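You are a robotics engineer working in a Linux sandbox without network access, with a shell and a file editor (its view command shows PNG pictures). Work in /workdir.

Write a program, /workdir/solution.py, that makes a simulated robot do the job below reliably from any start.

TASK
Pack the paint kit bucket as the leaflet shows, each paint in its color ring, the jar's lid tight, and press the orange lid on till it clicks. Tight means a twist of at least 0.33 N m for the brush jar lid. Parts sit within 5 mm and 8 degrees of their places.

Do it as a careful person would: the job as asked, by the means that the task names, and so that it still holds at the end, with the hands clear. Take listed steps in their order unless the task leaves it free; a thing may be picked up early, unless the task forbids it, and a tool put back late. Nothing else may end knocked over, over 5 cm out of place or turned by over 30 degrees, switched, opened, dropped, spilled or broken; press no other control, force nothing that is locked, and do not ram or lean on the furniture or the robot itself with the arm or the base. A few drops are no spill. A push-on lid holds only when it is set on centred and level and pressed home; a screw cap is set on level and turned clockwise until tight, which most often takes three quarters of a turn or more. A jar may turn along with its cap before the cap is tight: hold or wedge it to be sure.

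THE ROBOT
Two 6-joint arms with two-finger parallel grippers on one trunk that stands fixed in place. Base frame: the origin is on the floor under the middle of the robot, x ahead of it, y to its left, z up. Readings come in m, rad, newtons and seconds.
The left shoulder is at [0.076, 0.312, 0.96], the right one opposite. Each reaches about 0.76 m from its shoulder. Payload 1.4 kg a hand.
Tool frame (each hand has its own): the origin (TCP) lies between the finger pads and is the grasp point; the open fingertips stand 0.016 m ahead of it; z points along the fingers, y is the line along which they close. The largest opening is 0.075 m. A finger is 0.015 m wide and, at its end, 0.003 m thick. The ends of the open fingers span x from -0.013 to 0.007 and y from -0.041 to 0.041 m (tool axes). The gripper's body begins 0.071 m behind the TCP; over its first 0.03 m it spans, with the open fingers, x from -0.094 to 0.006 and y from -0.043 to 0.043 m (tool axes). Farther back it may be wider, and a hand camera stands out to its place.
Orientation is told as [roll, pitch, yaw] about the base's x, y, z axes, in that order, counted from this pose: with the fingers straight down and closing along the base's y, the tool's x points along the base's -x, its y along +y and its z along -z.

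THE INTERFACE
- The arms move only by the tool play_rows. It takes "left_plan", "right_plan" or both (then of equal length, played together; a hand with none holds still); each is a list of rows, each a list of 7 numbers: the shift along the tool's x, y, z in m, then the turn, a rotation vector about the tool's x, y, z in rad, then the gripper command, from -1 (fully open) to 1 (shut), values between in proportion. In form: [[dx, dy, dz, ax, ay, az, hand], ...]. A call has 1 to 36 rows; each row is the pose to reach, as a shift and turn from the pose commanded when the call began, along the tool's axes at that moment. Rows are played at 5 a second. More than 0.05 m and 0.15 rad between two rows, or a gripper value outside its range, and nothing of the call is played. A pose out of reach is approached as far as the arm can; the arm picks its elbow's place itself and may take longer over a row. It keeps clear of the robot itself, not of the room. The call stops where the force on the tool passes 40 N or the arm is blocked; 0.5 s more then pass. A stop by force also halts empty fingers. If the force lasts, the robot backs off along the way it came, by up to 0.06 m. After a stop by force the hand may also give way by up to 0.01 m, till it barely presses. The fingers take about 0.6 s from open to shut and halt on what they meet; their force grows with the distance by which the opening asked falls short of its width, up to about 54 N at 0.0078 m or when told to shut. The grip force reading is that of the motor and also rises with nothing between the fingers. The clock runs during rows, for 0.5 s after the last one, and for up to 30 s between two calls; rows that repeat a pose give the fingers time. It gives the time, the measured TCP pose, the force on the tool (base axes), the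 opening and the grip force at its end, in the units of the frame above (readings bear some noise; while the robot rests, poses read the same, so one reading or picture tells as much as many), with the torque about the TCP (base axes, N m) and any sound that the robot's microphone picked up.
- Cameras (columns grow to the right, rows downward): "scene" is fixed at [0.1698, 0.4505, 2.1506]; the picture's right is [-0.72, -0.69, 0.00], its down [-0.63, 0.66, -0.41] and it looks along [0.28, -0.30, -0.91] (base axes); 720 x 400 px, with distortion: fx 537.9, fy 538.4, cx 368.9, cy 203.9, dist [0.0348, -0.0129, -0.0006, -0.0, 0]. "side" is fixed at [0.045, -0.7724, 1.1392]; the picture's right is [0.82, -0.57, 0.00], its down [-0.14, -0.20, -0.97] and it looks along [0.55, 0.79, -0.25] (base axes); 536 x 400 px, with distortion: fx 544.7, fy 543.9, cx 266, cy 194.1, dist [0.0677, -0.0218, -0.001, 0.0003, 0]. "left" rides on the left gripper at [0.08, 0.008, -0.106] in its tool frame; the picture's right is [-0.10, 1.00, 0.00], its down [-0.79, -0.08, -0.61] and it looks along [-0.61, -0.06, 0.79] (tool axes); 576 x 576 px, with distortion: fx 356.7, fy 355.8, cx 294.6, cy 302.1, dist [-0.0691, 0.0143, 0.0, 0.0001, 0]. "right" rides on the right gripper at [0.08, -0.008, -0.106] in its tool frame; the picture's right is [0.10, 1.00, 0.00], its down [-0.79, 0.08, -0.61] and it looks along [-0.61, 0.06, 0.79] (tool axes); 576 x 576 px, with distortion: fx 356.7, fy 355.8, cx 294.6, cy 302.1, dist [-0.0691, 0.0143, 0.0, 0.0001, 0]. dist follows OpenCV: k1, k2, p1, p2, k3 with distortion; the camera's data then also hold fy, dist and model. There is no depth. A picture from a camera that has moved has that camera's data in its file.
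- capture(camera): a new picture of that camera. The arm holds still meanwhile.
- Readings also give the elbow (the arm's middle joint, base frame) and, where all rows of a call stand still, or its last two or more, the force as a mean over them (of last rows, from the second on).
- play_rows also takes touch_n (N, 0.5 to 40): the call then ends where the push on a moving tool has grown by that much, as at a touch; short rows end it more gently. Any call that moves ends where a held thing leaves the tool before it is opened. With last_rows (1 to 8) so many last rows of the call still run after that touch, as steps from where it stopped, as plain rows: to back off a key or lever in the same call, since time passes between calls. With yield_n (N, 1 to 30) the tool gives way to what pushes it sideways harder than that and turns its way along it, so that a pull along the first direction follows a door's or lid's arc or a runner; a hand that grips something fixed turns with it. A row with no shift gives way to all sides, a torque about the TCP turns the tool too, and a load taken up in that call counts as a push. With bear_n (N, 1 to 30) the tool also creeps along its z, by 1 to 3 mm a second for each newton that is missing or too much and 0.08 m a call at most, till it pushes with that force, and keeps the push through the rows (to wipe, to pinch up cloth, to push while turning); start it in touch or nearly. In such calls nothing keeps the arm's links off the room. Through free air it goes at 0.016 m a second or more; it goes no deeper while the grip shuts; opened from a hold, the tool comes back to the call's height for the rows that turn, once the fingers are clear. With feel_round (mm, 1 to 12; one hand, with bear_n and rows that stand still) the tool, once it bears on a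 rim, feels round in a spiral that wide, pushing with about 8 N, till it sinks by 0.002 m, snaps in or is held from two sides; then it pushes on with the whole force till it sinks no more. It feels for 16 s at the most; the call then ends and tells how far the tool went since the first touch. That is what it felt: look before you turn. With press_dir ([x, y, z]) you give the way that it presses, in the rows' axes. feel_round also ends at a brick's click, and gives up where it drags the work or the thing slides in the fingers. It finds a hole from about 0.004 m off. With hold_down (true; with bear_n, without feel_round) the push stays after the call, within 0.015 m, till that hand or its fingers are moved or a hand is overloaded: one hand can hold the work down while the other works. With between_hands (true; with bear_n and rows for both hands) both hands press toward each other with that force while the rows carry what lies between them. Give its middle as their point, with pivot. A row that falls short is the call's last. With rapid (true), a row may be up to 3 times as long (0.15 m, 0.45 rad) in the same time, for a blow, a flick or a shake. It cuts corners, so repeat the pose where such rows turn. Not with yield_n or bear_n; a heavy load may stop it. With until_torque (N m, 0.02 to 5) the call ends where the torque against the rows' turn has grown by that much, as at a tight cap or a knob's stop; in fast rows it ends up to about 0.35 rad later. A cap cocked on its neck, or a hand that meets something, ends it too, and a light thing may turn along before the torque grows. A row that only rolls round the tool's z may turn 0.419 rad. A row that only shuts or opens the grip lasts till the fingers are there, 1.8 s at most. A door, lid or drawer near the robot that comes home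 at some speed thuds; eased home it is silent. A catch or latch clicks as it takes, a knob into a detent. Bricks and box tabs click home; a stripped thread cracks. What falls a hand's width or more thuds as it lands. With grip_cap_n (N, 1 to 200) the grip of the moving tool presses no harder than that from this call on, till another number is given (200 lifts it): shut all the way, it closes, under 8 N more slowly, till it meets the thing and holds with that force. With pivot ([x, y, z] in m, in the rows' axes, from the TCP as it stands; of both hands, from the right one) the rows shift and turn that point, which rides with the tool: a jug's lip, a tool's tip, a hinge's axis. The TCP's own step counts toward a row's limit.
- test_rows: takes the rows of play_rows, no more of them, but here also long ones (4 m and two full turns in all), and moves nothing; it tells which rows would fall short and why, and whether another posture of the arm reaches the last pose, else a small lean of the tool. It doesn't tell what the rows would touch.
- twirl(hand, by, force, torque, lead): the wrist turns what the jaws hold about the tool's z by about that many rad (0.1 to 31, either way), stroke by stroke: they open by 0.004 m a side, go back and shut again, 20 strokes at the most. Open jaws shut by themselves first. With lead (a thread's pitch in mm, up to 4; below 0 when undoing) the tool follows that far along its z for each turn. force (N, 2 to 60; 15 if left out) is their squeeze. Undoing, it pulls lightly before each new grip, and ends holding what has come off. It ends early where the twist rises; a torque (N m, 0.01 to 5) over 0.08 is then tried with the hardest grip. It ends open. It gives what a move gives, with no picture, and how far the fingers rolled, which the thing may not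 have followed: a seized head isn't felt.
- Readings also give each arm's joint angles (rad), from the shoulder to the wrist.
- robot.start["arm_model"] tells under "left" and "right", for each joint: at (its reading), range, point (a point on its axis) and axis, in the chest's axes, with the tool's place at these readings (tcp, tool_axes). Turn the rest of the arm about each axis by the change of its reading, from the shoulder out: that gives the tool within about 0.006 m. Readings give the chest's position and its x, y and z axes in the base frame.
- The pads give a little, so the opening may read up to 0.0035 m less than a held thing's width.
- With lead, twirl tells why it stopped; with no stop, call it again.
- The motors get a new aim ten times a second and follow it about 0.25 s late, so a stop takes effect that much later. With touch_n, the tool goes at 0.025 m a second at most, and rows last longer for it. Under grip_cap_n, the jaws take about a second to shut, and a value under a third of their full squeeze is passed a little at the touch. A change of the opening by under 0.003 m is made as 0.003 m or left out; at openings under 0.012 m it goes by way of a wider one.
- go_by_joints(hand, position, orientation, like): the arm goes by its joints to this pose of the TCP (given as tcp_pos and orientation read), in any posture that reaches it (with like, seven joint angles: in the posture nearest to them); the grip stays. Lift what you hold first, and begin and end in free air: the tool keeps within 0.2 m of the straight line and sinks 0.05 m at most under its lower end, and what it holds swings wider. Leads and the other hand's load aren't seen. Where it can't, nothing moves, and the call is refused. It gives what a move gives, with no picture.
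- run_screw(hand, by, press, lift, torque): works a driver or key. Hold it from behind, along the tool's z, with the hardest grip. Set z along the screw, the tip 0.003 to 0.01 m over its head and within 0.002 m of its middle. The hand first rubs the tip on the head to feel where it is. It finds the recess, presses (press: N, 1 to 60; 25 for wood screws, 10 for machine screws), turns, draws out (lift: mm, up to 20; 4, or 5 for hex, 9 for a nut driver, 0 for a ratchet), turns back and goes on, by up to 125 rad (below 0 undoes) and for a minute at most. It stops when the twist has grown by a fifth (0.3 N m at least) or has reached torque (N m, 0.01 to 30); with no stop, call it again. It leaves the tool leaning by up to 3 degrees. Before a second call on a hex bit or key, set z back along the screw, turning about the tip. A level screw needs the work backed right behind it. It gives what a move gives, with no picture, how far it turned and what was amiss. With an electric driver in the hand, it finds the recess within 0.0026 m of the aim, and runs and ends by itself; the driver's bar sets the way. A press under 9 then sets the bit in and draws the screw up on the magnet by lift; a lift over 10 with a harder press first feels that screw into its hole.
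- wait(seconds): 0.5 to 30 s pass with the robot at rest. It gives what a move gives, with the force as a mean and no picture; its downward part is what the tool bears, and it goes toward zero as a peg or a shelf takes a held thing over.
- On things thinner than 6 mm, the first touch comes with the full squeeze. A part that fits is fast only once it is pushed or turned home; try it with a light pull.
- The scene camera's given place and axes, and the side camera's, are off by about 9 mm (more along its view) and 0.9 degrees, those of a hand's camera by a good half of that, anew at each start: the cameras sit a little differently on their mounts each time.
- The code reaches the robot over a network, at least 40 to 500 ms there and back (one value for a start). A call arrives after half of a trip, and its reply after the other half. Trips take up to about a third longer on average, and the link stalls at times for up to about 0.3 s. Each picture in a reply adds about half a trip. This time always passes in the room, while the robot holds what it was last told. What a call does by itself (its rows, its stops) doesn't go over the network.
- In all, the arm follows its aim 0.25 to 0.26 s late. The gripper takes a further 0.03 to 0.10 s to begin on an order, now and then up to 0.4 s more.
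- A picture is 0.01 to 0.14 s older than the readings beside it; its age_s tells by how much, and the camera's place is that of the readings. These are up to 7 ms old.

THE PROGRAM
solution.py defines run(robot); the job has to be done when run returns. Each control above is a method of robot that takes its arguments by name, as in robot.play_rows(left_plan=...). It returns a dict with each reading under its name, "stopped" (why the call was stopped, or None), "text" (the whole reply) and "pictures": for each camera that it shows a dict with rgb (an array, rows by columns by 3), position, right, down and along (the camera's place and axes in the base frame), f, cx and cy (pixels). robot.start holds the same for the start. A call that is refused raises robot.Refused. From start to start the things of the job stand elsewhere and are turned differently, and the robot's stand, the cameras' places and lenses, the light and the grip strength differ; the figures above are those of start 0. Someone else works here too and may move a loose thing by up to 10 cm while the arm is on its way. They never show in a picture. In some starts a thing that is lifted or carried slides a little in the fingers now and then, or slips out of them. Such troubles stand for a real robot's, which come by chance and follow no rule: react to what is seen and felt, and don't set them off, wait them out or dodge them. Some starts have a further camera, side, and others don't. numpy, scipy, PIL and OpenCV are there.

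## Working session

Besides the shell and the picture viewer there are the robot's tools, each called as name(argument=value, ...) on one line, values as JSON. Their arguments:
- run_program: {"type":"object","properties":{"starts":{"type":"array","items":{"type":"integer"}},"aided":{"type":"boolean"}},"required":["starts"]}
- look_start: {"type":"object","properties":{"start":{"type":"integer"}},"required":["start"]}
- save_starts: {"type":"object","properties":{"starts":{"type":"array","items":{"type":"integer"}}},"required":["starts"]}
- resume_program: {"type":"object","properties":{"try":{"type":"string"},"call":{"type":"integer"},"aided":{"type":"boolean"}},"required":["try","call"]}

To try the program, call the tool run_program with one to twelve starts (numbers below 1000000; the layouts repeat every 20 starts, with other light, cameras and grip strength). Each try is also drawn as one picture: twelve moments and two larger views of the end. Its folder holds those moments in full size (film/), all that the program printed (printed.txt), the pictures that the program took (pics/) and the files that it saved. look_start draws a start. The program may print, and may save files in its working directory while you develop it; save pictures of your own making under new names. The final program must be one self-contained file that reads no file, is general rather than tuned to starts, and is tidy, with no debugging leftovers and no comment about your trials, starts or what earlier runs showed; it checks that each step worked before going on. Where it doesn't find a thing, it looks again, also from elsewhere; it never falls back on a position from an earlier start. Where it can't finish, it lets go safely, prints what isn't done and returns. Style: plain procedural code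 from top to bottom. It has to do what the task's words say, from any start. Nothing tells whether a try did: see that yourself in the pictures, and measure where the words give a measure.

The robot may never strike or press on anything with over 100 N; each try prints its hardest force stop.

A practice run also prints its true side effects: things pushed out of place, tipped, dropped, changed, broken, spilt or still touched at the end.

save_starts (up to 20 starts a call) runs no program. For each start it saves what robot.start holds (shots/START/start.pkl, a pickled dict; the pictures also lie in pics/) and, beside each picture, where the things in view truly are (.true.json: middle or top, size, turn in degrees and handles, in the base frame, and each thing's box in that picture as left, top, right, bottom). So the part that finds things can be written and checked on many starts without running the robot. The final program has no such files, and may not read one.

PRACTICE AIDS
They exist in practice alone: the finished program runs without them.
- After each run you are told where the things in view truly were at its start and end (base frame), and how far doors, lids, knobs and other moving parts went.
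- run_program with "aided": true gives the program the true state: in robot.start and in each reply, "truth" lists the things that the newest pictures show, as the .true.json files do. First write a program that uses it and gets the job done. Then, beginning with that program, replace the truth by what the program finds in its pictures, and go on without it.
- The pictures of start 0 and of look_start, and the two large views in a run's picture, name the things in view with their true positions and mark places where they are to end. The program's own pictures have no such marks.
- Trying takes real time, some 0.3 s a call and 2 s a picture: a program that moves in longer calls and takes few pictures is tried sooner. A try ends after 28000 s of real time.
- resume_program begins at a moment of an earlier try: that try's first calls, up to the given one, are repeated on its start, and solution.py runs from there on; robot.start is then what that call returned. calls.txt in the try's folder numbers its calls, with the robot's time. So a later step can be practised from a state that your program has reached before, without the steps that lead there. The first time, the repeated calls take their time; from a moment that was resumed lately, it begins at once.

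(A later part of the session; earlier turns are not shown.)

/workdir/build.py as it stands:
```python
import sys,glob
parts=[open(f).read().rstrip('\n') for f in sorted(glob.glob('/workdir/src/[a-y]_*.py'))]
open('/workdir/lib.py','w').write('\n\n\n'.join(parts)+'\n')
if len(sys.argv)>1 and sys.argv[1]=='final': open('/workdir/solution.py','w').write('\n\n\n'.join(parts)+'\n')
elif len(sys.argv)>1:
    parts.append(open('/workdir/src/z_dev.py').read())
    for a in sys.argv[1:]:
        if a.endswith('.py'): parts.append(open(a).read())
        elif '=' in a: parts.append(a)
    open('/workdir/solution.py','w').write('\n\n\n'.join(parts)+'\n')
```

```bash
cd /workdir && cat src/g_find.py src/j_job.py src/z_dev.py tmp/inj.py
```

```text
# ---------------------------------------------------------------- finding things

LARGE = ["lid", "caddy", "tray", "bucket"]
PLAIN = 0.6


def rests_of(thing):
    """How a thing may rest on the mat: upright, or on its side too if it is a round one that was lost."""
    side = frame(thing.high[0] * Z) @ spin(X, np.pi / 2) @ frame(-thing.high[2] / 2 * Z)
    return [np.eye(4), side] if thing.known and thing.name not in (*TURNS, "cap") else [np.eye(4)]


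def locate(w, names, pics, centre=None, radius=None):
    """Searches pictures for things, on the whole mat or round a centre. The plainest finds are taken first."""
    if centre is None:
        mat = w.things["mat"]
        centre, radius = mat.T[:2, 3], np.abs(mat.T[:2, :2]) @ mat.high[:2]

    def best(name):
        return max((search(w, pic, name, centre, radius, rest) for pic in pics for rest in rests_of(w.things[name])),
                   key=lambda find: find[0])

    finds, taken = {name: best(name) for name in names}, []
    for _ in range(3 * len(names)):
        name = max(finds, key=lambda n: finds[n][0], default=None)
        if name is None or finds[name][0] < PLAIN:
            break
        T = finds.pop(name)[1]
        if vacant(w, name, T[:3, 3], 0.005):
            turns = T @ spin(Z, np.arange(symmetry(name)) * 2 * np.pi / symmetry(name))
            put(w, name, None, turns[norm(rotvec(turns @ inv(w.things[name].T))).argmin()], 5 * ON_MAT)
            taken.append(name)
        else:
            finds[name] = best(name)
    return taken


def view_from(w, arm, spot):
    """Takes a picture from high up, with a spot of the table near its middle."""
    toward = spot[:2] - arm.points[0, :2]
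    out = np.clip(norm(toward) - 0.08, 0.25, 0.42)
    stand, lean = arm.points[0, :2] + unit(toward) * out, np.clip(1.8 * (norm(toward) - out), 12 * DEG, 35 * DEG)
    make_way(w, arm)
    go_over(w, arm, pointing(np.r_[stand, 0.235], np.arctan2(*toward[::-1]), lean))
    if arm.opening < 0.07:
        set_fingers(w, arm, 0.075)
    return look(w, arm.name)


def watch_pose(w, arm, seat):
    """A pose for the other hand from which its camera sees the held thing go into its seat, or None."""
    watcher, thing = other_arm(w, arm), w.things[arm.holds]
    poised = raised(seat_pose(w, seat), seat.entry + 5 * MM)
    foot = apply(poised, thing.skin[thing.skin[:, 2] < 5 * MM])
    foot, things = foot[::1 + len(foot) // 12], known(w, ["mat", thing.name])
    P, needs = gripper(arm, arm.opening)
    busy = poised @ inv(thing.T) @ arm.T
    hand = KDTree(np.concatenate([apply(raised(busy, dz), P) for dz in (0, 0.05, 0.1)]))
    bearings = -np.sign(watcher.points[0, 1]) * np.arange(45, 121, 15) * DEG
    best, best_merit = None, 0
    for distance in (0.26, 0.3, 0.34, 0.38):
        T = np.concatenate([pointing(poised[:3, 3], b, np.arange(2, 43, 8) * DEG) for b in bearings])
        T = T @ frame(distance * np.array([0.3, 0, -0.95]) - watcher.mount[:3, 3])
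        for pose in T[(reach(w, watcher, T)[1] > 0.12) & (clearance(watcher, T, 0.075, things, far=0.03) > 0.025)]:
            lines = foot + (apply(pose, watcher.mount[:3, 3]) - foot) * np.linspace(0.03, 0.8, 45)[:, None, None]
            free = np.minimum(room(things, lines), KDTree(apply(busy, P)).query(lines)[0] - 4 * MM).min(0) > 2 * MM
            merit = free.mean() / distance
            if merit > best_merit and hand.query(apply(pose, P))[0].min() > 0.07:
                best, best_merit = pose, merit
    return best


def views(w, arms):
    """Pictures of each arm's half of the mat."""
    mat = w.things["mat"].T[:3, 3]
    for arm in arms:
        for y in (0.33, 0.07):
            yield view_from(w, arm, mat + [-0.05, y * np.sign(arm.points[0, 1]), 0])


def find_mat(w, pic):
    """Finds the mat in the picture from above, trying other heights of the table if need be."""
    found = []
    for rise in (0, -0.04, 0.04, -0.08, 0.08):
        trial = Record(**{**vars(pic), "C": raised(pic.C, -rise)})
        found.append((*search(w, trial, "mat", (0.58, 0), (0.15, 0.15)), rise))
        if found[-1][0] > 0.2:
            break
    _, T, rise = max(found, key=lambda find: find[0])
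    if T is None:
        raise RuntimeError("the mat was not found")
    w.level += rise
    put(w, "mat", None, T, 20 * ON_MAT * [1, 1, 0, 0, 0, 0.2])
    pic.C = raised(pic.C, -rise)


def unknown(w):
    return [name for name, thing in w.things.items() if not thing.known]


def survey(w):
    """Finds the large things from above, and then all the rest from the hands."""
    for hand, arm in w.arms.items():
        prepare(w, hand, w.robot.start["pictures"][hand])
        park(w, arm)
    above = take_picture(w, "scene")
    find_mat(w, above)
    locate(w, LARGE, [above])
    for thing in known(w):
        loosen(w, thing.slot, 0.02 * ON_MAT * [1, 1, 0, 0, 0, 0.1])
    fit(w, above)
    pics = list(views(w, w.arms.values()))
    locate(w, [name for name in unknown(w) if name in LARGE], pics)
    locate(w, unknown(w), pics)
    for name in unknown(w):
        hunt(w, name)


def shows(pic, names, share=0.4):
    """Whether a good share of these things' edges were where they should be in a picture."""
    return matched(pic.support, names) > share and sum(pic.support.get(name, (0, 0))[1] for name in names) >= 10


def missing(w, pic, thing):
    """Whether a picture shows plainly that a thing is not where it should be."""
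    if pic.support.get(thing.name, (0, 0))[1] <= 25 or shows(pic, [thing.name], 0.25):
        return False
    return agreement(pic, thing, known(w, [thing.name]), grey_of(w, pic)) < 0.25


def slid(w, pic, name):
    """Tries whether a held thing shows clearly better lower in the fingers, and if so takes it to be there."""
    if shows(pic, family(w, name), 0.6):
        return False
    probe, others, grey = whole(w, name), known(w, family(w, name)), grey_of(w, pic)
    best, G = (agreement(pic, probe, others, grey) + 0.12, None), probe.G[:, probe.slot] * leeway(probe) * 2 * MM
    for probe.T in raised(probe.T, -np.arange(4, 25, 4) * MM):
        probe.T = suited(w, pic, probe, others, G)
        best = max(best, (agreement(pic, probe, others, grey), probe.T), key=lambda find: find[0])
    if best[1] is not None:
        put(w, name, probe.parent, best[1], 1.5 * IN_HAND)
    return best[1] is not None


def perched(w, pic, name):
    """Tries whether a thing shows clearly better on the rim of its seat than in it, and if so takes it to be there."""
    thing = w.things[name]
    if thing.parent not in ("caddy", "tray") or shows(pic, family(w, name), 0.6):
        return False
    rim = frame((seat_pose(w, SEATS[name])[2, 3] + SEATS[name].entry) * Z)
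    score, T = search(w, pic, name, thing.T[:2, 3], np.array([0.025, 0.025]), rim)
    better = score > max(PLAIN, agreement(pic, whole(w, name), known(w, family(w, name)), grey_of(w, pic)) + 0.2)
    if better:
        put(w, name, thing.parent, T, IN_SEAT)
    return better


def observe(w, arm):
    """Looks with a hand's camera, and notes what is no longer where it stood."""
    pic = look(w, arm.name)
    if not shows(pic, w.things, 0.3):
        pic = look(w, arm.name)
    for thing in known(w, ["mat"]):
        if shows(pic, [thing.name], 0.55):
            thing.doubted = False
        elif thing.parent is None and missing(w, pic, thing):
            thing.doubted = True
    return pic


def found_anew(w, pic, name):
    """Searches round the place of a thing that fits a picture badly. A large one may half fit by its long edges alone."""
    thing = w.things[name]
    if shows(pic, family(w, name), 0.3 if thing.parent else 0.7 if name in LARGE else 0.5):
        return False
    return bool(locate(w, [name], [pic], thing.T[:2, 3], np.array([0.12, 0.12])))


def still_there(w, arm, name):
    """Looks at a thing from close above, and tells whether it stands about where it was."""
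    thing = w.things[name]
    before, pic = thing.T[:3, 3], observe(w, arm)
    if name in LARGE and found_anew(w, pic, name):
        pic = observe(w, arm)
    thing.doubted = not shows(pic, family(w, name))
    return not thing.doubted and norm(thing.T[:3, 3] - before) < 0.015


def hunt(w, name):
    """Looks for a lost thing from one place after another."""
    thing = w.things[name]
    arms = sorted((a for a in w.arms.values() if not a.holds), key=lambda a: norm(a.points[0] - thing.T[:3, 3]))
    if thing.known:
        pic = view_from(w, arms[0], thing.T[:3, 3])
        if perched(w, pic, name) or found_anew(w, pic, name) or shows(pic, family(w, name), 0.3 if thing.parent else 0.5):
            thing.doubted = False
            look(w, arms[0].name)
            return
    for pic in views(w, arms):
        if locate(w, [name], [pic]):
            return
    for arm in arms:
        park(w, arm)
    if not locate(w, [name], [look(w, "scene")]):
        raise RuntimeError(f"the {name} was not found")


def upright(T):
    """The pose on the mat under T."""
    return frame(T[:3, 3] * [1, 1, 0]) @ spin(Z, yaw_of(T))


def still_held(arm):
    return arm.opening > max(arm.shut - 0.003, MM)


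def check_grips(w):
    """Notes a thing that has left the fingers. It is to be looked for under the hand."""
    for arm in w.arms.values():
        if arm.holds and not still_held(arm):
            thing, seat, arm.holds = w.things[arm.holds], SEATS.get(arm.holds), None
            if seat and norm((seat_pose(w, seat) - thing.T)[:2, 3]) < 0.012:
                put(w, thing.name, seat.parent, seat_pose(w, seat), IN_SEAT)
            else:
                put(w, thing.name, None, upright(thing.T), 5 * ON_MAT)
            thing.doubted = True


def settle_doubts(w):
    check_grips(w)
    for thing in known(w):
        if thing.doubted:
            hunt(w, thing.name)
# ---------------------------------------------------------------- the job

def seat_mm(parent, position, entry, drop=0, **more):
    return seat_on(parent, frame(np.multiply(position, MM)), entry * MM, drop * MM, **more)


SEATS = {"caddy": seat_mm("bucket", (0, 0, 4), 94, 8),
         "jar": seat_mm("caddy", (*HOLES["jar"][:2], 4), 24, 12),
         "cap": seat_mm("jar", (0, 0, 66), 10, hands=["right"], hidden=True),
         **{name: seat_mm("caddy", (*HOLES[name][:2], 4), 24, 12) for name in ("varnish", *PAINTS)},
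         "tray": seat_mm("bucket", (0, 0, 98.5), 37, hidden=True),
         "brush 1": seat_mm("tray", (46, 0, 3), 9), "brush 2": seat_mm("tray", (-46, 0, 3), 9),
         "dauber 1": seat_mm("tray", (0, 66, 3), 9), "dauber 2": seat_mm("tray", (0, -66, 3), 9),
         "lid": seat_mm("bucket", (0, 0, 124), 11.5, hidden=True)}
WORK_PLACE = frame((0.455, -0.03, 0))


def end_pose(name):
    return end_pose(SEATS[name].parent) @ SEATS[name].local if name in SEATS else WORK_PLACE


def staged(w, name):
    """The other things as they will stand when this one's turn comes."""
    before = ["bucket", *list(SEATS)[:list(SEATS).index(name)]]
    return [posed(w, other, end_pose(other)) for other in before] + known(w, [*before, name])


def end_seat(name):
    return seat_on(None, end_pose(name), SEATS[name].entry, SEATS[name].drop, SEATS[name].hands)


def waiting_spot(w, name):
    return stopover(w, name, end_seat(name), known(w, [name]), staged(w, name))


def clear_for_bucket(w, name):
    """Sets a small thing aside if it is in the bucket's way, or could not be packed from where it is."""
    thing, then = w.things[name], staged(w, name)
    in_the_way = room(then[:1], apply(thing.T, thing.skin)).min() < 0.015
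    if in_the_way or not plan_carry(w, name, holds_on(w, name, thing.T, then), end_seat(name), then):
        carry(w, name, waiting_spot)


def seat_for(w, name):
    return SEATS.get(name, seat_on(None, WORK_PLACE))


def pack(w, name):
    if name == "lid":
        close_bucket(w)
    elif name == "cap":
        close_jar(w)
    else:
        carry(w, name, seat_for)


def small_things(w):
    return sorted((name for name in SEATS if name not in LARGE), key=lambda n: (n in HOLES, -w.things[n].high[1]))


def withdraw(w):
    """Puts down what the hands still hold, on a free spot or else where they are, and takes them out of the way."""
    check_grips(w)
    for arm in w.arms.values():
        name = arm.holds
        things = known(w, family(w, arm.name))
        for spot in free_spots(w, name, things, arm.name)[:12] if name else ():
            if arm.holds and plan_carry(w, name, holds_now(w, name, things), seat_on(None, spot), things):
                set_down(w, arm, seat_on(None, spot))
                check_grips(w)
        while arm.holds:
            height = arm.T[2, 3]
            lifted(w, arm, arm.T, [-0.012], 0.15)
            if arm.T[2, 3] > height - 5 * MM:
                let_go(w, arm, seat_on(None, np.eye(4)))
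        park(w, arm)


def surely(w, action, name):
    """Does a step. If it fails, it empties the hands, looks at the bucket and the thing afresh, and tries again."""
    for _ in range(2):
        try:
            return action(w, name)
        except RuntimeError as trouble:
            print(f"trying again, as {trouble}")
        withdraw(w)
        w.things["bucket"].doubted = w.things[name].doubted = True
        settle_doubts(w)
        if action is pack and norm(gap(w.things["bucket"].T, WORK_PLACE) * [1, 1, 1, 0.1, 0.1, 0.1]) > 0.02:
            pack(w, "bucket")
    action(w, name)


def run(robot):
    w, todo = new_world(robot), ["bucket", *SEATS]
    try:
        survey(w)
        for name in small_things(w):
            surely(w, clear_for_bucket, name)
        while todo:
            surely(w, pack, todo[0])
            todo.pop(0)
        print("the kit is packed and its lid has clicked")
    except (RuntimeError, ValueError, robot.Refused) as trouble:
        print(f"stopped, as {trouble}; not done: {', '.join(todo)}")
    withdraw(w)
import pickle, time, os, sys, traceback, copy
np.set_printoptions(precision=1, suppress=True, linewidth=200)
import ctypes
    for f in ("scipy_openblas_set_num_threads64_", "scipy_openblas_set_num_threads", "openblas_set_num_threads"):
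        getattr(ctypes.CDLL(l), f, lambda n: 0)(1)
cv2.setNumThreads(1)
RESUME = None; STOP = 99; LIMIT = 4200; VERB = 1; AFTER = None
D = Record(calls=0, pics=0, truth=None, t0=time.time(), clock=0)
TRUE = {"caddy": "paint caddy", "varnish": "varnish bottle", "jar": "brush jar", "tray": "brush tray", "cap": "brush jar lid", "lid": "paint kit lid", "brush": "short foam brush", "dauber": "sponge dauber"}
class Spy:
    def __init__(s, r): s.r = r; s.start = r.start; s.Refused = r.Refused
    def __getattr__(s, k):
        def f(**a):
            if time.time() - D.t0 > LIMIT and not getattr(D, "over", 0): D.over = 1; raise TimeoutError("dev limit")
            D.calls += 1; r = getattr(s.r, k)(**a); D.clock = r.get("time_s", D.clock); D.last = r
            if r.get("truth") and k == "capture": D.truth = r["truth"]
            extra = [l for l in r["text"].split("\n") if any(x in l.lower() for x in ("sound", "heard", "reach", "stopped", "short"))]
            if r["stopped"] or extra or VERB > 2: say("  !", k, {x: y for x, y in a.items() if "plan" not in x and x != "press_dir"}, (" | ".join(extra) or str(r["stopped"]))[:170])
            return r
        return f
def say(*a, loud=False):
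    os.makedirs("dbg", exist_ok=True); print(f"[{D.calls}]", *a, file=open("dbg/log.txt", "a"))
    if loud: print(f"[{D.calls} {D.clock:.0f}s]", *a, flush=True)
def snapshot(w):
    return dict(x=w.x, P=w.P, level=w.level, arms=w.arms, cameras=w.cameras, calls=D.calls, pics=D.pics, extra={k: v for k, v in vars(w).items() if k not in ("robot", "x", "P", "level", "arms", "cameras", "things", "reply")},
                things={n: {k: v for k, v in vars(t).items() if k not in ("shape", "skin", "G", "low", "high")} for n, t in w.things.items()})
def restore(s, robot=None):
    w = Record(robot=robot, x=s["x"].copy(), P=s["P"].copy(), level=s["level"], arms=copy.deepcopy(s["arms"]), cameras=s["cameras"], things={}, reply=None, **{"clicks": 0, "tight": False, **s["extra"]})
    for n, shape in kit_shapes().items():
        skin = skin_of(shape); w.things[n] = Record(shape=shape, skin=skin, low=skin.min(0), high=skin.max(0), **{"doubted": False, **s["things"][n]})
    for a in w.arms.values(): a.watches = getattr(a, "watches", False); a.limits[2, 0] = LEAST_BEND
    for n in SOFT: squash(w.things[n])
    refresh(w, w.x); D.calls, D.pics = s["calls"], s["pics"]
    return w
def overlay(w, pic, k=1.0):
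    T = known(w); E = visible_edges(pic, pic.C, T, T); uv = project(pic, pic.C, E.P)
    im = cv2.resize(np.clip(pic.image * (0.7 + 0.3 * pic.clear[..., None]) * 1.2, 0, 255).astype("u1"), None, fx=k, fy=k, interpolation=cv2.INTER_CUBIC)
    if len(uv):
        off, sure = find_edges(pic, uv, E.n, E.step, 2)
        for u, o, s in zip(uv, off, sure): cv2.circle(im, tuple(int(round(v)) for v in (u + .5) * k - .5), 1, (0, 255, 0) if s > .3 and abs(o) < 1.2 else (255, 0, 255), -1)
    return im
def true_of(w, name):
    if not D.truth or name in ("mat", "bucket"): return None
    t = w.things[name]; c = apply(inv(node_of(w, "base", w.x)[0]) @ t.T, (t.low + t.high) / 2)
    L = [e for e in (D.truth["things"] if isinstance(D.truth, dict) else D.truth) if e["name"] == TRUE.get(name.split()[0], "travel paint")]
    if not L: return None
    e = min(L, key=lambda e: norm(e["centre"] - c)); return (c - e["centre"]) * 1e3, e
_take_picture, _look, _put, _travel, _home_in = take_picture, look, put, travel, home_in
def take_picture(w, camera):
    p = w.robot.capture(camera=camera)["pictures"][camera]; D.pics += 1
    os.makedirs("dbg", exist_ok=True); s = snapshot(w); s["P"] = s["P"].astype("f4"); s["truth"] = D.truth; s["camera"] = camera
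    s["picture"] = {**p, "rgb": cv2.imencode(".png", p["rgb"])[1]}
    pickle.dump(s, open(f"dbg/p{D.pics:03d}.pkl", "wb"))
    return prepare(w, camera, p)
def look(w, camera):
    pic = _look(w, camera); S = pic.support; arm = w.arms.get(camera)
    cv2.imwrite(f"dbg/p{D.pics:03d}.jpg", overlay(w, pic)[..., ::-1], [1, 85])
    o = f"  look {D.pics} {camera[0]} all {np.average([v[0] for v in S.values()], weights=[v[1] for v in S.values()]) if S else 0:.2f}"
    o += " low:" + ",".join(f"{n}{v[0]:.1f}/{v[1]}" for n, v in S.items() if v[0] < 0.4 and v[1] > 15 and n != "mat")
    n = getattr(D, "focus", None)
    if n:
        o += f" | {n} {S.get(n, (0, 0))[0]:.2f}/{S.get(n, (0, 0))[1]}"; a = true_of(w, n); par = getattr(D, "parent", None); b = true_of(w, par) if par and w.things[n].parent else None
        if a: o += f" err {a[0] - b[0]} rel" if b else f" err {a[0]}"; o += f" tilt {tilt_of(w.things[n].T) / DEG:.1f}/{a[1]['tilt']}"
    if VERB: say(o)
    return pic
def home_in(w, arm, T, *a, **k):
    m0 = miss_of(arm, T, a[0] if a else np.zeros(3)); c = D.calls; m = _home_in(w, arm, T, *a, **k)
    if VERB > 1: say("  home", m0 * 1e3, "->", m * 1e3, D.calls - c)
    return m
_play = play
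def play(w, arm, aims, **o):
    a0, q0, T0 = arm.aim.copy(), arm.q.copy(), arm.T; r = _play(w, arm, aims, **o); os.makedirs("dbg", exist_ok=True)
    pickle.dump(dict(call=D.calls, hand=arm.name, a0=a0, q0=q0, T0=T0, aims=np.array(aims), q=arm.q, aim=arm.aim, side=arm.side, T=arm.T, holds=arm.holds, o=o,
                     reply={k: v for k, v in w.reply.items() if k not in ("pictures", "truth")}), open("dbg/trace.pkl", "ab"))
    return r
_set_fingers = set_fingers
def set_fingers(w, arm, opening, *a):
    _set_fingers(w, arm, opening, *a)
    if opening == 0: say(f"  shut {arm.opening * 1e3:.1f}")
def wrap_fn(name, before=None, show=lambda r: r):
    f = globals()[name]
    def g(w, *a, **k):
        if before: before(w, *a, **k)
        r = f(w, *a, **k); say(name, "->", show(r)); return r
    globals()[name] = g
_lower = lower
def lower(w, arm, seat):
    m0 = miss_of(arm, poised_at(w, arm, seat), tip_point(w, arm)); m0 = (m0 - m0[2] * dip_of(w, arm) * [1, 1, 0, 1, 1, 1])[:3]; f0 = w.reply[arm.name + "_ft_force"][2]; r = _lower(w, arm, seat)
    say("  lower", r, "from", -m0 * 1e3, "to", -short_of(w, arm, seat)[:3] * 1e3, f"q2 {arm.q[2]:.2f} drop {seat.drop * 1e3:.0f} Fz {f0}->{w.reply[arm.name + '_ft_force'][2]}"); return r
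def _b_take(w, name, plan):
    D.focus = name; g = plan.tool
    say(f"take {name} at {w.things[name].T[:3, 3] * 1e3} {plan.arm.name} merit {plan.merit:.1f} lean {np.arccos(min(1, -g[2, 2])) / DEG:.0f} bearing {yaw_of(plan.tool @ DOWN) / DEG:.0f}")
def _b_set(w, arm, seat, *a):
    D.parent = seat.parent; say(f"set {arm.holds} w {arm.opening * 1e3:.1f} on {seat.parent} {seat_pose(w, seat)[:3, 3] * 1e3}")
wrap_fn("take", _b_take); wrap_fn("set_down", _b_set); wrap_fn("hunt", lambda w, n: say("hunt", n)); wrap_fn("locate")
for _n in ("screw_on", "regrip", "twist_tight", "tighten", "draw_near"): wrap_fn(_n)
wrap_fn("press_home")
def note_if(name):
    f = globals()[name]
    def g(w, pic, n):
        T = w.things[n].T; r = f(w, pic, n)
        if r: say(f"NOTE {name} {n} by {(w.things[n].T - T)[:3, 3] * 1e3}")
        return r
    globals()[name] = g
note_if("slid"); note_if("perched"); note_if("found_anew")
_touches = touches
def touches(w, name, *a):
    T = w.things[name].T; _touches(w, name, *a); d = (w.things[name].T - T)[2, 3] * 1e3
    if abs(d) > 3: say(f"NOTE touch {name} {d:.0f}")
_twist_of = twist_of
def twist_of(w, arm, axis):
    r = _twist_of(w, arm, axis); say(f"  twist {r:.2f} left {_twist_of(w, w.arms['left'], axis):.2f} F", np.array(w.reply["right_ft_force"]), np.array(w.reply["left_ft_force"]), f"yaw {yaw_of(inv(MEETING) @ arm.T @ DOWN) / DEG:.0f}"); return r
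_check_grips = check_grips
def check_grips(w):
    for a in w.arms.values():
        if a.holds and not still_held(a): say(f"NOTE LOST {a.holds} at {w.things[a.holds].T[:3, 3] * 1e3}")
    _check_grips(w)
def steps(w):
    return [(clear_for_bucket, name) for name in small_things(w)] + [(pack, name) for name in ("bucket", *SEATS)]
def run(robot):
    spy = Spy(robot)
    if RESUME:
        w = restore(pickle.load(open(f"/workdir/runs/{RESUME[0]}/dbg/s{RESUME[1]}.pkl", "rb")), spy); first = RESUME[-1]
    else:
        w = new_world(spy); survey(w); first = 0
        say("survey", " ".join(f"{t.name}{t.T[:2, 3] * 1e3}" for t in known(w)), f"cpu {time.time() - D.t0:.0f}")
    os.makedirs("dbg", exist_ok=True)
    try:
        for i, (action, name) in enumerate(steps(w)):
            if i < first: continue
            pickle.dump(snapshot(w), open(f"dbg/s{i}.pkl", "wb")); D.focus = None
            if i >= STOP: say("STOP", i); break
            say(f"== STEP {i} {action.__name__[:4]} {name} real {time.time() - D.t0:.0f}"); surely(w, action, name)
        if AFTER: AFTER(w)
    except Exception:
        say(traceback.format_exc()[-700:]); print(traceback.format_exc()[-120:]); pickle.dump(snapshot(w), open("dbg/send.pkl", "wb"))
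    if STOP == 99 and not getattr(D, "over", 0): withdraw(w)
    say("END real", round(time.time() - D.t0), loud=True)
# injected troubles: DROPS names are let fall after the lift, SLIDES names are gripped higher than believed
DROPS = {}; SLIDES = {}
_take0 = take
def take(w, name, plan):
    s = SLIDES.pop(name, 0) * MM if name not in DROPS else 0
    if s: plan.tool = raised(plan.tool, s)
    ok = _take0(w, name, plan); arm = plan.arm
    if ok and s:
        put(w, name, arm.name, raised(w.things[name].T, s), IN_HAND); say(f"NOTE INJECT slide {name} {s * 1e3:.0f}")
    if ok and name in DROPS:
        h = DROPS.pop(name); lifted(w, arm, arm.T, between(0, h, 4)); say(f"NOTE INJECT drop {name}")
        arm.grip = 1 - (arm.width + 0.002) / 0.0375
        travel(w, arm, column(w, arm, frame([0, 0.012, 0]) @ arm.T, [0.01, 0.02], arm.q), 0.5); set_fingers(w, arm, 0); return False
    return ok
```

```bash
cd /workdir && cat src/h_carry.py src/i_lids.py
```

```text
# ---------------------------------------------------------------- taking and setting down

POISED = 9 * MM
PECKS = np.array([(0, 0, 0), (0, 0, 0), (-2, 0, 0), (0, 2, 0), (2, 0, 0), (0, -2, 0),
                  (-2, 2, 0), (2, 2, 0), (2, -2, 0), (-2, -2, 0)]) * MM


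def lifted(w, arm, T, heights, pace=0.5):
    """Takes the tool straight through the pose T raised by each height."""
    path = [q for q in column(w, arm, T, heights, arm.q) if q is not None]
    return bool(path) and travel(w, arm, path, pace)


def approach(w, name, plan):
    """Brings the open fingers round a thing, by a look from above it and one from close by. Returns whether they are there."""
    arm, thing = plan.arm, w.things[name]
    start = thing.T
    grasp = inv(start) @ plan.tool
    others = known(w, ["mat", *family(w, name)])
    space = min(clearance(arm, plan.tool, plan.opening, others), 8 * MM)
    make_way(w, arm)
    arm.grip = 1 - plan.opening / 0.0375
    if not go_over(w, arm, raised(plan.tool, 0.05)) or not still_there(w, arm, name):
        return False
    if clearance(arm, thing.T @ grasp, plan.opening, others) < space - 2 * MM:
        return False
    home_in(w, arm, raised(thing.T @ grasp, 0.035), within=2.5 * MM)
    lifted(w, arm, thing.T @ grasp, [0.015, 0])
    for _ in range(3):
        if not shows(observe(w, arm), family(w, name), 0.3) or norm(thing.T[:3, 3] - start[:3, 3]) > 0.02:
            lifted(w, arm, arm.T, [0.025, 0.05])
            thing.doubted = True
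            return False
        if norm(miss_of(arm, thing.T @ grasp, PAD)[:3]) < 2 * MM:
            break
        if norm(home_in(w, arm, thing.T @ grasp, PAD, 1.2 * MM)[:3]) < 1.5 * MM:
            break
    return True


def clasp(w, plan):
    """Shuts the fingers. Unless they stop at the planned width, they open again and withdraw."""
    ease(w, plan.arm)
    set_fingers(w, plan.arm, 0)
    if max(plan.width - 0.008, MM) < plan.arm.opening < plan.width + 0.003:
        plan.arm.width, plan.arm.shut = plan.width, plan.arm.opening
        return True
    set_fingers(w, plan.arm, plan.opening)
    lifted(w, plan.arm, plan.arm.T, [0.025, 0.05])
    return False


def take(w, name, plan):
    """Grips a thing. Returns whether the fingers hold it."""
    arm, thing = plan.arm, w.things[name]
    grasp = inv(thing.T) @ plan.tool
    if not approach(w, name, plan):
        return False
    held = inv(arm.T) @ thing.T
    if not clasp(w, plan):
        loosen(w, thing.slot, 0.005 * ON_MAT)
        return False
    put(w, name, arm.name, arm.T @ clamped(held, grasp), IN_HAND)
    arm.holds = name
    return True


def clamped(held, grasp):
    """A thing's pose in the tool frame once the pads have centred it and squared it up."""
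    pinched = apply(grasp, PAD)
    across = held[:3, :3] @ grasp[:3, 1]
    R = turn(np.cross(across, Y)) @ held[:3, :3]
    return frame(apply(held, pinched) * [1, 0, 1] - R @ pinched, R)


def dip_of(w, arm):
    """How the held thing moves, per unit of height, when the shoulder alone turns. That is the arm's steadiest motion."""
    tool, points, axes = chain(arm, arm.q)
    twist = np.r_[np.cross(axes[1], apply(tool, tip_point(w, arm)) - points[1]), axes[1]]
    return twist / twist[2]


def goal_of(w, arm, seat, height, back=0.0):
    """The tool's pose that brings the held thing to a height over its seat, or so far back from there along the dip."""
    return nudged(raised(seat_pose(w, seat), height), back * dip_of(w, arm)) @ inv(w.things[arm.holds].T) @ arm.T


def poised_at(w, arm, seat):
    return goal_of(w, arm, seat, seat.entry - MM, POISED)


def short_of(w, arm, seat):
    return miss_of(arm, goal_of(w, arm, seat, 0), tip_point(w, arm))


def height_over(w, arm, seat):
    return -short_of(w, arm, seat)[2]


def all_clear(w, arm, seat):
    """Looks, and tells whether the thing is still held and all round its seat is as it was."""
    for onlooker in (arm, other_arm(w, arm)):
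        if (onlooker is arm or onlooker.watches) and slid(w, observe(w, onlooker), arm.holds):
            look(w, onlooker.name)
    spot = seat_pose(w, seat)[:3, 3]
    return still_held(arm) and not any(t.doubted and norm(t.T[:3, 3] - spot) < 0.3 for t in known(w))


def line_up(w, arm, seat, within):
    """Poises the held thing over its seat, by sight. Returns how far off it is, or None if not all is clear."""
    for _ in range(4):
        if not all_clear(w, arm, seat):
            return None
        off = off_line(miss_of(arm, poised_at(w, arm, seat), tip_point(w, arm)), dip_of(w, arm))
        if off < within:
            break
        off = off_line(home_in(w, arm, poised_at(w, arm, seat), tip_point(w, arm), 0.8 * within, dip_of(w, arm)), dip_of(w, arm))
    return off


def sink_to(w, arm, seat, height, pace):
    """Lowers the held thing straight to a height over its seat. Returns how much is missing."""
    for _ in range(2):
        left = height_over(w, arm, seat) - height
        if left > 2 * MM:
            lifted(w, arm, arm.T, -between(0, min(left + 2 * MM, 0.06), 1 + int(left / 0.02)), pace)
    return height_over(w, arm, seat) - height


def lower(w, arm, seat):
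    """Lowers the held thing, feeling first whether it goes into its seat. Returns whether it did."""
    for _ in range(2):
        depth = height_over(w, arm, seat) - max(seat.entry - 8 * MM, -2 * MM)
        if depth > 4 * MM:
            travel(w, arm, [arm.q + SHOULDER * depth * norm(dip_of(w, arm)[3:])], 0.06)
    if seat.entry:
        inside = max(seat.entry - 0.014, seat.drop)
        if height_over(w, arm, seat) > seat.entry - 4 * MM or sink_to(w, arm, seat, inside, 0.06) > 5 * MM:
            return False
        look(w, arm.name)
        if height_over(w, arm, seat) > inside + 5 * MM or norm(short_of(w, arm, seat)[:2]) > 6 * MM:
            return False
    return sink_to(w, arm, seat, seat.drop, 0.3 if seat.entry else 0.15) < 0.012


def peck(w, arm, seat):
    """Tries the held thing on its seat, then round it, learning from each touch. Returns whether it went in."""
    within = 1.2 * MM if seat.entry else 3.5 * MM
    for aside in PECKS:
        aim = seat_on(seat.parent, frame(aside * (0.7 if arm.holds == "cap" else 1)) @ seat.local, seat.entry)
        off = line_up(w, arm, aim, within)
        if off is None:
            break
        if off > 2 * within:
            continue
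        if lower(w, arm, seat):
            return True
        ease(w, arm)
        thing, too_high = w.things[arm.holds], height_over(w, arm, seat) - seat.entry
        if too_high > 5 * MM:
            loosen(w, thing.slot, leeway(thing) * 6 * MM)
        if too_high > -5 * MM:
            touches(w, thing.name, seat.parent, seat.local[2, 3] + seat.entry)
        lifted(w, arm, arm.T, [seat.entry + POISED - height_over(w, arm, seat)])
    return False


def bring_in(w, arm, seat):
    """Takes the held thing into a seat without letting go. Returns the seat as it was used, or None if it failed."""
    thing = w.things[arm.holds]
    things = known(w, family(w, thing.name))
    merit, turned, drop = leaving(w, arm, thing.name, seat, things, (inv(thing.T) @ arm.T)[None], np.array([arm.width]))
    seat = seat_on(seat.parent, seat.local @ turned[0], seat.entry, drop[0], hidden=seat.hidden)
    shaft = apply(raised(seat_pose(w, seat), np.arange(0, 0.14, 0.02)), thing.skin[::4])
    near = [apply(t.T, t.skin)[:, 2].max() for t in things if room([t], shaft).min() < 0.02]
    over = max(near, default=0) - seat_pose(w, seat)[2, 3] + 0.025
    descent = over - 0.008 - seat.entry - POISED
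    make_way(w, arm)
    if merit[0] < -4 * MM or not go_over(w, arm, goal_of(w, arm, seat, over + droop(thing))):
        return None
    post = watch_pose(w, arm, seat) if seat.hidden else None
    if post is not None:
        other_arm(w, arm).watches = go_over(w, other_arm(w, arm), post)
    if not all_clear(w, arm, seat):
        return None
    home_in(w, arm, raised(poised_at(w, arm, seat), descent), tip_point(w, arm), 2.5 * MM)
    lifted(w, arm, poised_at(w, arm, seat), between(descent, 0, 1 + int(abs(descent) / 0.03)))
    if peck(w, arm, seat):
        return seat
    ease(w, arm)
    lifted(w, arm, arm.T, between(0, descent + 0.008, 3))
    return None


def let_go(w, arm, seat):
    """Opens the fingers a little and lifts them off. Returns whether what they held is seen to stay in the seat."""
    thing, arm.holds = w.things[arm.holds], None
    if seat.parent:
        put(w, thing.name, seat.parent, seat_pose(w, seat), IN_SEAT)
    else:
        put(w, thing.name, None, upright(thing.T), 2 * ON_MAT)
    ease(w, arm)
    set_fingers(w, arm, arm.width + (0.004 if seat.parent == "tray" else 0.007))
    lifted(w, arm, arm.T, [0.02, 0.045])
    pic = observe(w, arm)
    thing.doubted = perched(w, pic, thing.name) or missing(w, pic, thing)
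    return not thing.doubted


def set_down(w, arm, seat):
    """Puts the held thing in a seat and lets go. Returns whether it is seen to stand there."""
    seat = bring_in(w, arm, seat)
    return seat is not None and let_go(w, arm, seat)


def free_spots(w, name, things, hand):
    """Poses on the mat with room for a thing, the roomiest and handiest first."""
    mat, skin = w.things["mat"], w.things[name].skin
    grid = np.mgrid[mat.low[0]:mat.high[0]:0.006, mat.low[1]:mat.high[1]:0.012, 0:1].reshape(3, -1).T
    turns = spin(Z, np.array([0, -np.pi / 2, np.pi / 2] if name.startswith("brush") else [0.0]))
    T = (frame(apply(mat.T, grid) * [1, 1, 0])[:, None] @ turns).reshape(-1, 4, 4)
    far = norm(T[:, :2, 3] - w.arms[hand].points[0, :2])
    T, far = T[far < 0.56], far[far < 0.56]
    P = apply(T, skin[::1 + len(skin) // 40])
    space = room([t for t in things if t.name != "mat"], P).min(1)
    inner = apply(inv(mat.T), 0.7 * P + 0.3 * T[:, None, :3, 3])
    good = (space > 7 * MM) & vacant(w, name, T[:, :3, 3]) & (np.abs(inner[..., :2]) < mat.high[:2]).all((1, 2))
    spots = []
    for spot in T[good][np.argsort((np.maximum(far, 0.4) - 8 * np.minimum(space, 0.025))[good])]:
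        if all(norm(spot[:3, 3] - other[:3, 3]) > 0.05 or norm(spot[:3, 0] - other[:3, 0]) > 1 for other in spots):
            spots.append(spot)
    return spots


def stopover(w, name, seat, now, then):
    """A free spot that a thing can be brought to among the things now, and later be taken from to its seat."""
    holds = holds_now(w, name, now)
    best, best_merit = None, 0
    for hand in HANDS:
        for spot in free_spots(w, name, now + then, hand)[:6]:
            first = plan_carry(w, name, holds, seat_on(None, spot), now)
            onward = plan_carry(w, name, holds_on(w, name, spot, then), seat, then) if first or best_merit < 1 else None
            merit = onward and (first.merit + onward.merit if first else 0.1 * onward.merit)
            if merit and merit > best_merit:
                best, best_merit = seat_on(None, spot), merit
    if best is None:
        raise RuntimeError(f"no way was found to bring the {name} to its place")
    return best


def seated(w, name, seat):
    """Whether a thing is known to sit in a seat."""
    thing = w.things[name]
    off = gap(alike(name, seat_pose(w, seat)), thing.T) * [1, 1, 1, 1, 1, name in TURNS] * (0.5 if name in HOLES else 1)
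    return thing.parent == seat.parent and not thing.doubted and norm(off[0, :3]) < 4.5 * MM and norm(off[:, 3:]).min() < 6.5 * DEG


def carry(w, name, choose_seat):
    """Brings a thing to the seat that choose_seat gives, by way of a free spot where no hand can do it in one go."""
    refusals = 0
    for _ in range(10):
        settle_doubts(w)
        things, goal = known(w, family(w, name)), choose_seat(w, name)
        if seated(w, name, goal):
            return
        holds = holds_now(w, name, things)
        seat, plan = goal, plan_carry(w, name, holds, goal, things)
        if not plan:
            seat = stopover(w, name, goal, things, things)
            plan = plan_carry(w, name, holds, seat, things)
        if not plan or plan.arm.holds and refusals > 1:
            break
        if (plan.arm.holds or take(w, name, plan)) and set_down(w, plan.arm, seat) and seat is goal and not seat.parent:
            return
        refusals = refusals + 1 if plan.arm.holds else 0
    raise RuntimeError(f"the {name} could not be brought to its place")
# ---------------------------------------------------------------- the jar's lid

TIGHT = 0.6
STROKE = 24 * DEG
CROWN, SCREWED = 0.0135 * Z, 0.0645 * Z
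MEETING = frame((0.44, -0.01, 0.235)) @ spin(Z, 45 * DEG) @ spin(-Y, 35 * DEG)


def swing(w, arm, T, axis, start, end, push=0.0, pace=0.6):
    """Takes the tool through the pose T, turned about the z axis of a frame from one angle to another."""
    poses = axis @ spin(Z, between(start, end, 1 + int(abs(end - start) / 0.15))) @ inv(axis) @ T
    return travel(w, arm, [arm.q, *reach(w, arm, poses, arm.q)[0]], pace, push=push)


def stroke_start(w, arm):
    """The tool's pose on the jar's lid from which it has room for one stroke between the bucket's walls."""
    top, bearing = apply(w.things["cap"].T, CROWN), yaw_of(w.things["bucket"].T) + 60 * DEG
    starts, ends = (pointing(top, b, np.arange(-11, -2) * DEG) @ frame(-PAD) for b in (bearing, bearing - STROKE))
    return starts[np.minimum(reach(w, arm, ends)[1], 0.18).argmax()]


def screw_on(w):
    """Starts the lid on its thread in short strokes, pressing so that the jar stays. Returns whether the fingers hold it."""
    arm, cap = w.arms["right"], w.things["cap"]
    plan = Record(arm=arm, tool=stroke_start(w, arm), width=0.045, opening=0.051)
    if not approach(w, "cap", plan) or not clasp(w, plan):
        return False
    for _ in range(3):
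        tool, axis = stroke_start(w, arm), frame(cap.T[:3, 3])
        swing(w, arm, tool, axis, 0, -STROKE, push=13)
        ease(w, arm)
        set_fingers(w, arm, plan.opening)
        swing(w, arm, tool, axis, -STROKE, -4 * DEG)
        loosen(w, w.things["bucket"].slot, 1.5 * MM * ON_MAT)
        look(w, arm.name)
        home_in(w, arm, stroke_start(w, arm), PAD, 1.5 * MM)
        if not clasp(w, plan):
            return False
    return True


def twist_of(w, arm, axis):
    """The torque with which the hand turns clockwise about the z axis of a frame, as the motors tell it."""
    return np.array(w.reply[arm.name + "_torque"]) @ axis[:3, 2]


def hand_over(w, giver, taker):
    giver.holds, taker.holds = None, giver.holds
    put(w, taker.holds, taker.name, w.things[taker.holds].T, IN_HAND)


def regrip(w, right, left, start):
    """Lets go of the lid while the left hand holds the jar, and grips it again at the start of a stroke."""
    jar, grasp = w.things["jar"], inv(start.jar) @ start.tool
    grasp = frame(CROWN + SCREWED - apply(grasp, PAD)) @ grasp
    ease(w, right)
    turned = yaw_of(inv(start.jar) @ jar.T)
    put(w, "jar", "right", jar.T @ spin(Z, -turned), IN_HAND)
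    hand_over(w, right, left)
    set_fingers(w, right, 0.06)
    swing(w, right, jar.T @ grasp, jar.T, turned, 0)
    for doubt in (4, 6, 8, 8):
        loosen(w, jar.slot, np.array([1, 1, 1, 5, 5, 5]) * doubt * MM)
        look(w, "right")
        home_in(w, right, jar.T @ grasp, PAD, 2.5 * MM)
        set_fingers(w, right, 0)
        if still_held(right):
            hand_over(w, left, right)
            return
        set_fingers(w, right, 0.06)
    raise RuntimeError("the jar's lid could not be gripped again")


def twist_tight(w, right, left):
    """Turns the lid, stroke by stroke, while the left hand holds the jar. Returns whether the torque was reached."""
    jar = w.things["jar"]
    start = Record(jar=jar.T, tool=right.T)
    swing(w, right, right.T, jar.T, 0, -5 * DEG, pace=0.3)
    free = twist_of(w, right, jar.T)
    set_fingers(w, left, 0)
    left.width, left.shut = 0.042, 0.04
    for _ in range(7):
        torque, angle = 0, 0
        while angle < 80 and still_held(left) and still_held(right):
            step = 8 if torque < 0.2 else 3
            swing(w, right, right.T, jar.T, 0, -step * DEG, pace=0.3)
            torque, angle = twist_of(w, right, jar.T) - free, angle + step
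            if torque > TIGHT:
                print(f"the jar's lid is tight: {torque:.2f} N m")
                return True
        if not still_held(left):
            break
        regrip(w, right, left, start)
    return False


def tighten(w):
    """Lifts the jar by its lid to the other hand, which holds it for the twisting. Returns whether the lid is tight."""
    right, left, jar = w.arms["right"], w.arms["left"], w.things["jar"]
    put(w, "cap", "jar", jar.T @ frame(SCREWED), 0.3 * ON_MAT)
    put(w, "jar", "right", jar.T, IN_HAND)
    right.holds, grasp = "jar", inv(jar.T) @ right.T
    if not lifted(w, right, right.T, between(0, 0.15, 6)):
        return False
    turned = spin(Z, 15 * DEG + yaw_of(grasp @ DOWN))
    if not travel(w, right, reach(w, right, MEETING @ inv(turned) @ grasp, right.q)[0], 0.6):
        return False
    hold = turned @ pointing([0, 0, 0.024], -110 * DEG, 100 * DEG) @ frame(-PAD)
    left.grip = -1.0
    tight = False
    if go_over(w, left, jar.T @ hold @ frame(-0.08 * Z)) and shows(look(w, "left"), ["jar"]):
        hold = jar.T @ hold
        home_in(w, left, hold @ frame(-0.06 * Z), within=2 * MM)
        travel(w, left, reach(w, left, hold @ frame(np.outer([-0.03, 0], Z)), left.q)[0], 0.5)
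        tight = twist_tight(w, right, left)
        ease(w, right)
        set_fingers(w, left, 0.075)
        travel(w, left, reach(w, left, hold @ frame(np.outer([-0.03, -0.09], Z)), left.q)[0], 0.7)
        loosen(w, jar.slot, IN_HAND * MM)
    else:
        put(w, "cap", "right", w.things["cap"].T, IN_HAND)
        put(w, "jar", "caddy", seat_pose(w, SEATS["jar"]), IN_HAND)
        right.holds = "cap"
    park(w, left)
    return tight


def close_jar(w):
    for _ in range(5):
        carry(w, "jar", seat_for)
        if w.tight:
            return
        carry(w, "cap", seat_for)
        w.tight = screw_on(w) and tighten(w)
    raise RuntimeError("the jar's lid is not tight")


# ---------------------------------------------------------------- the bucket's lid

def draw_near(w):
    """Hooks two open fingers behind the lid's handle and draws it over the mat toward the robot."""
    lid = w.things["lid"]
    arm = w.arms["left" if lid.T[1, 3] > 0 else "right"]
    leans = np.arange(25, 65, 3) * DEG
    hooks = np.array([pointing([0.014 + 0.02 * np.tan(a), 0, 0.022], 0, a) @ frame([-7 * MM, 0, -14 * MM]) for a in leans])
    fine = np.min([reach(w, arm, raised(lid.T @ hooks, dz))[1] for dz in (0, 0.05)], 0) > 0.08
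    hook = hooks[fine.argmax()]
    make_way(w, arm)
    arm.grip = 1 - 0.06 / 0.0375
    if not go_over(w, arm, raised(lid.T @ hook, 0.05)) or not still_there(w, arm, "lid"):
        return
    home_in(w, arm, raised(lid.T @ hook, 0.035), within=2 * MM)
    lifted(w, arm, lid.T @ hook, [0.015, 0])
    home_in(w, arm, lid.T @ hook, within=1.5 * MM)
    goal = frame([0.485, np.sign(lid.T[1, 3]) * 0.28, 0])
    way = nudged(lid.T, between(np.zeros(6), gap(lid.T, goal @ frame(-0.008 * X)), 10))
    travel(w, arm, reach(w, arm, way @ hook, arm.q)[0], 0.3)
    lifted(w, arm, frame(0.006 * X) @ arm.T, [0, 0.025, 0.05])
    put(w, "lid", None, goal, 8 * ON_MAT * [1, 1, 1, 1, 1, 0.4])
    observe(w, arm)


def press_home(w, arm):
    """Sets the held lid on the bucket and presses harder and harder. Returns whether it clicked."""
    clicks = w.clicks
    if bring_in(w, arm, SEATS["lid"]):
        for push in (8, 14, 20, 25, 30, 35):
            if w.clicks == clicks:
                travel(w, arm, [arm.q], push=push)
        ease(w, arm)
    return w.clicks > clicks


def close_bucket(w):
    for _ in range(7):
        settle_doubts(w)
        things = known(w, ["lid"])
        plan = plan_carry(w, "lid", holds_now(w, "lid", things), SEATS["lid"], things)
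        if plan and (plan.arm.holds or take(w, "lid", plan)) and press_home(w, plan.arm):
            let_go(w, plan.arm, SEATS["lid"])
            return
        if not plan and w.things["lid"].parent is None:
            draw_near(w)
    raise RuntimeError("the bucket's lid did not click")
```

```bash
cd /workdir && python build.py dev VERB=1 && tail -3 solution.py
```

```text
VERB=1
```

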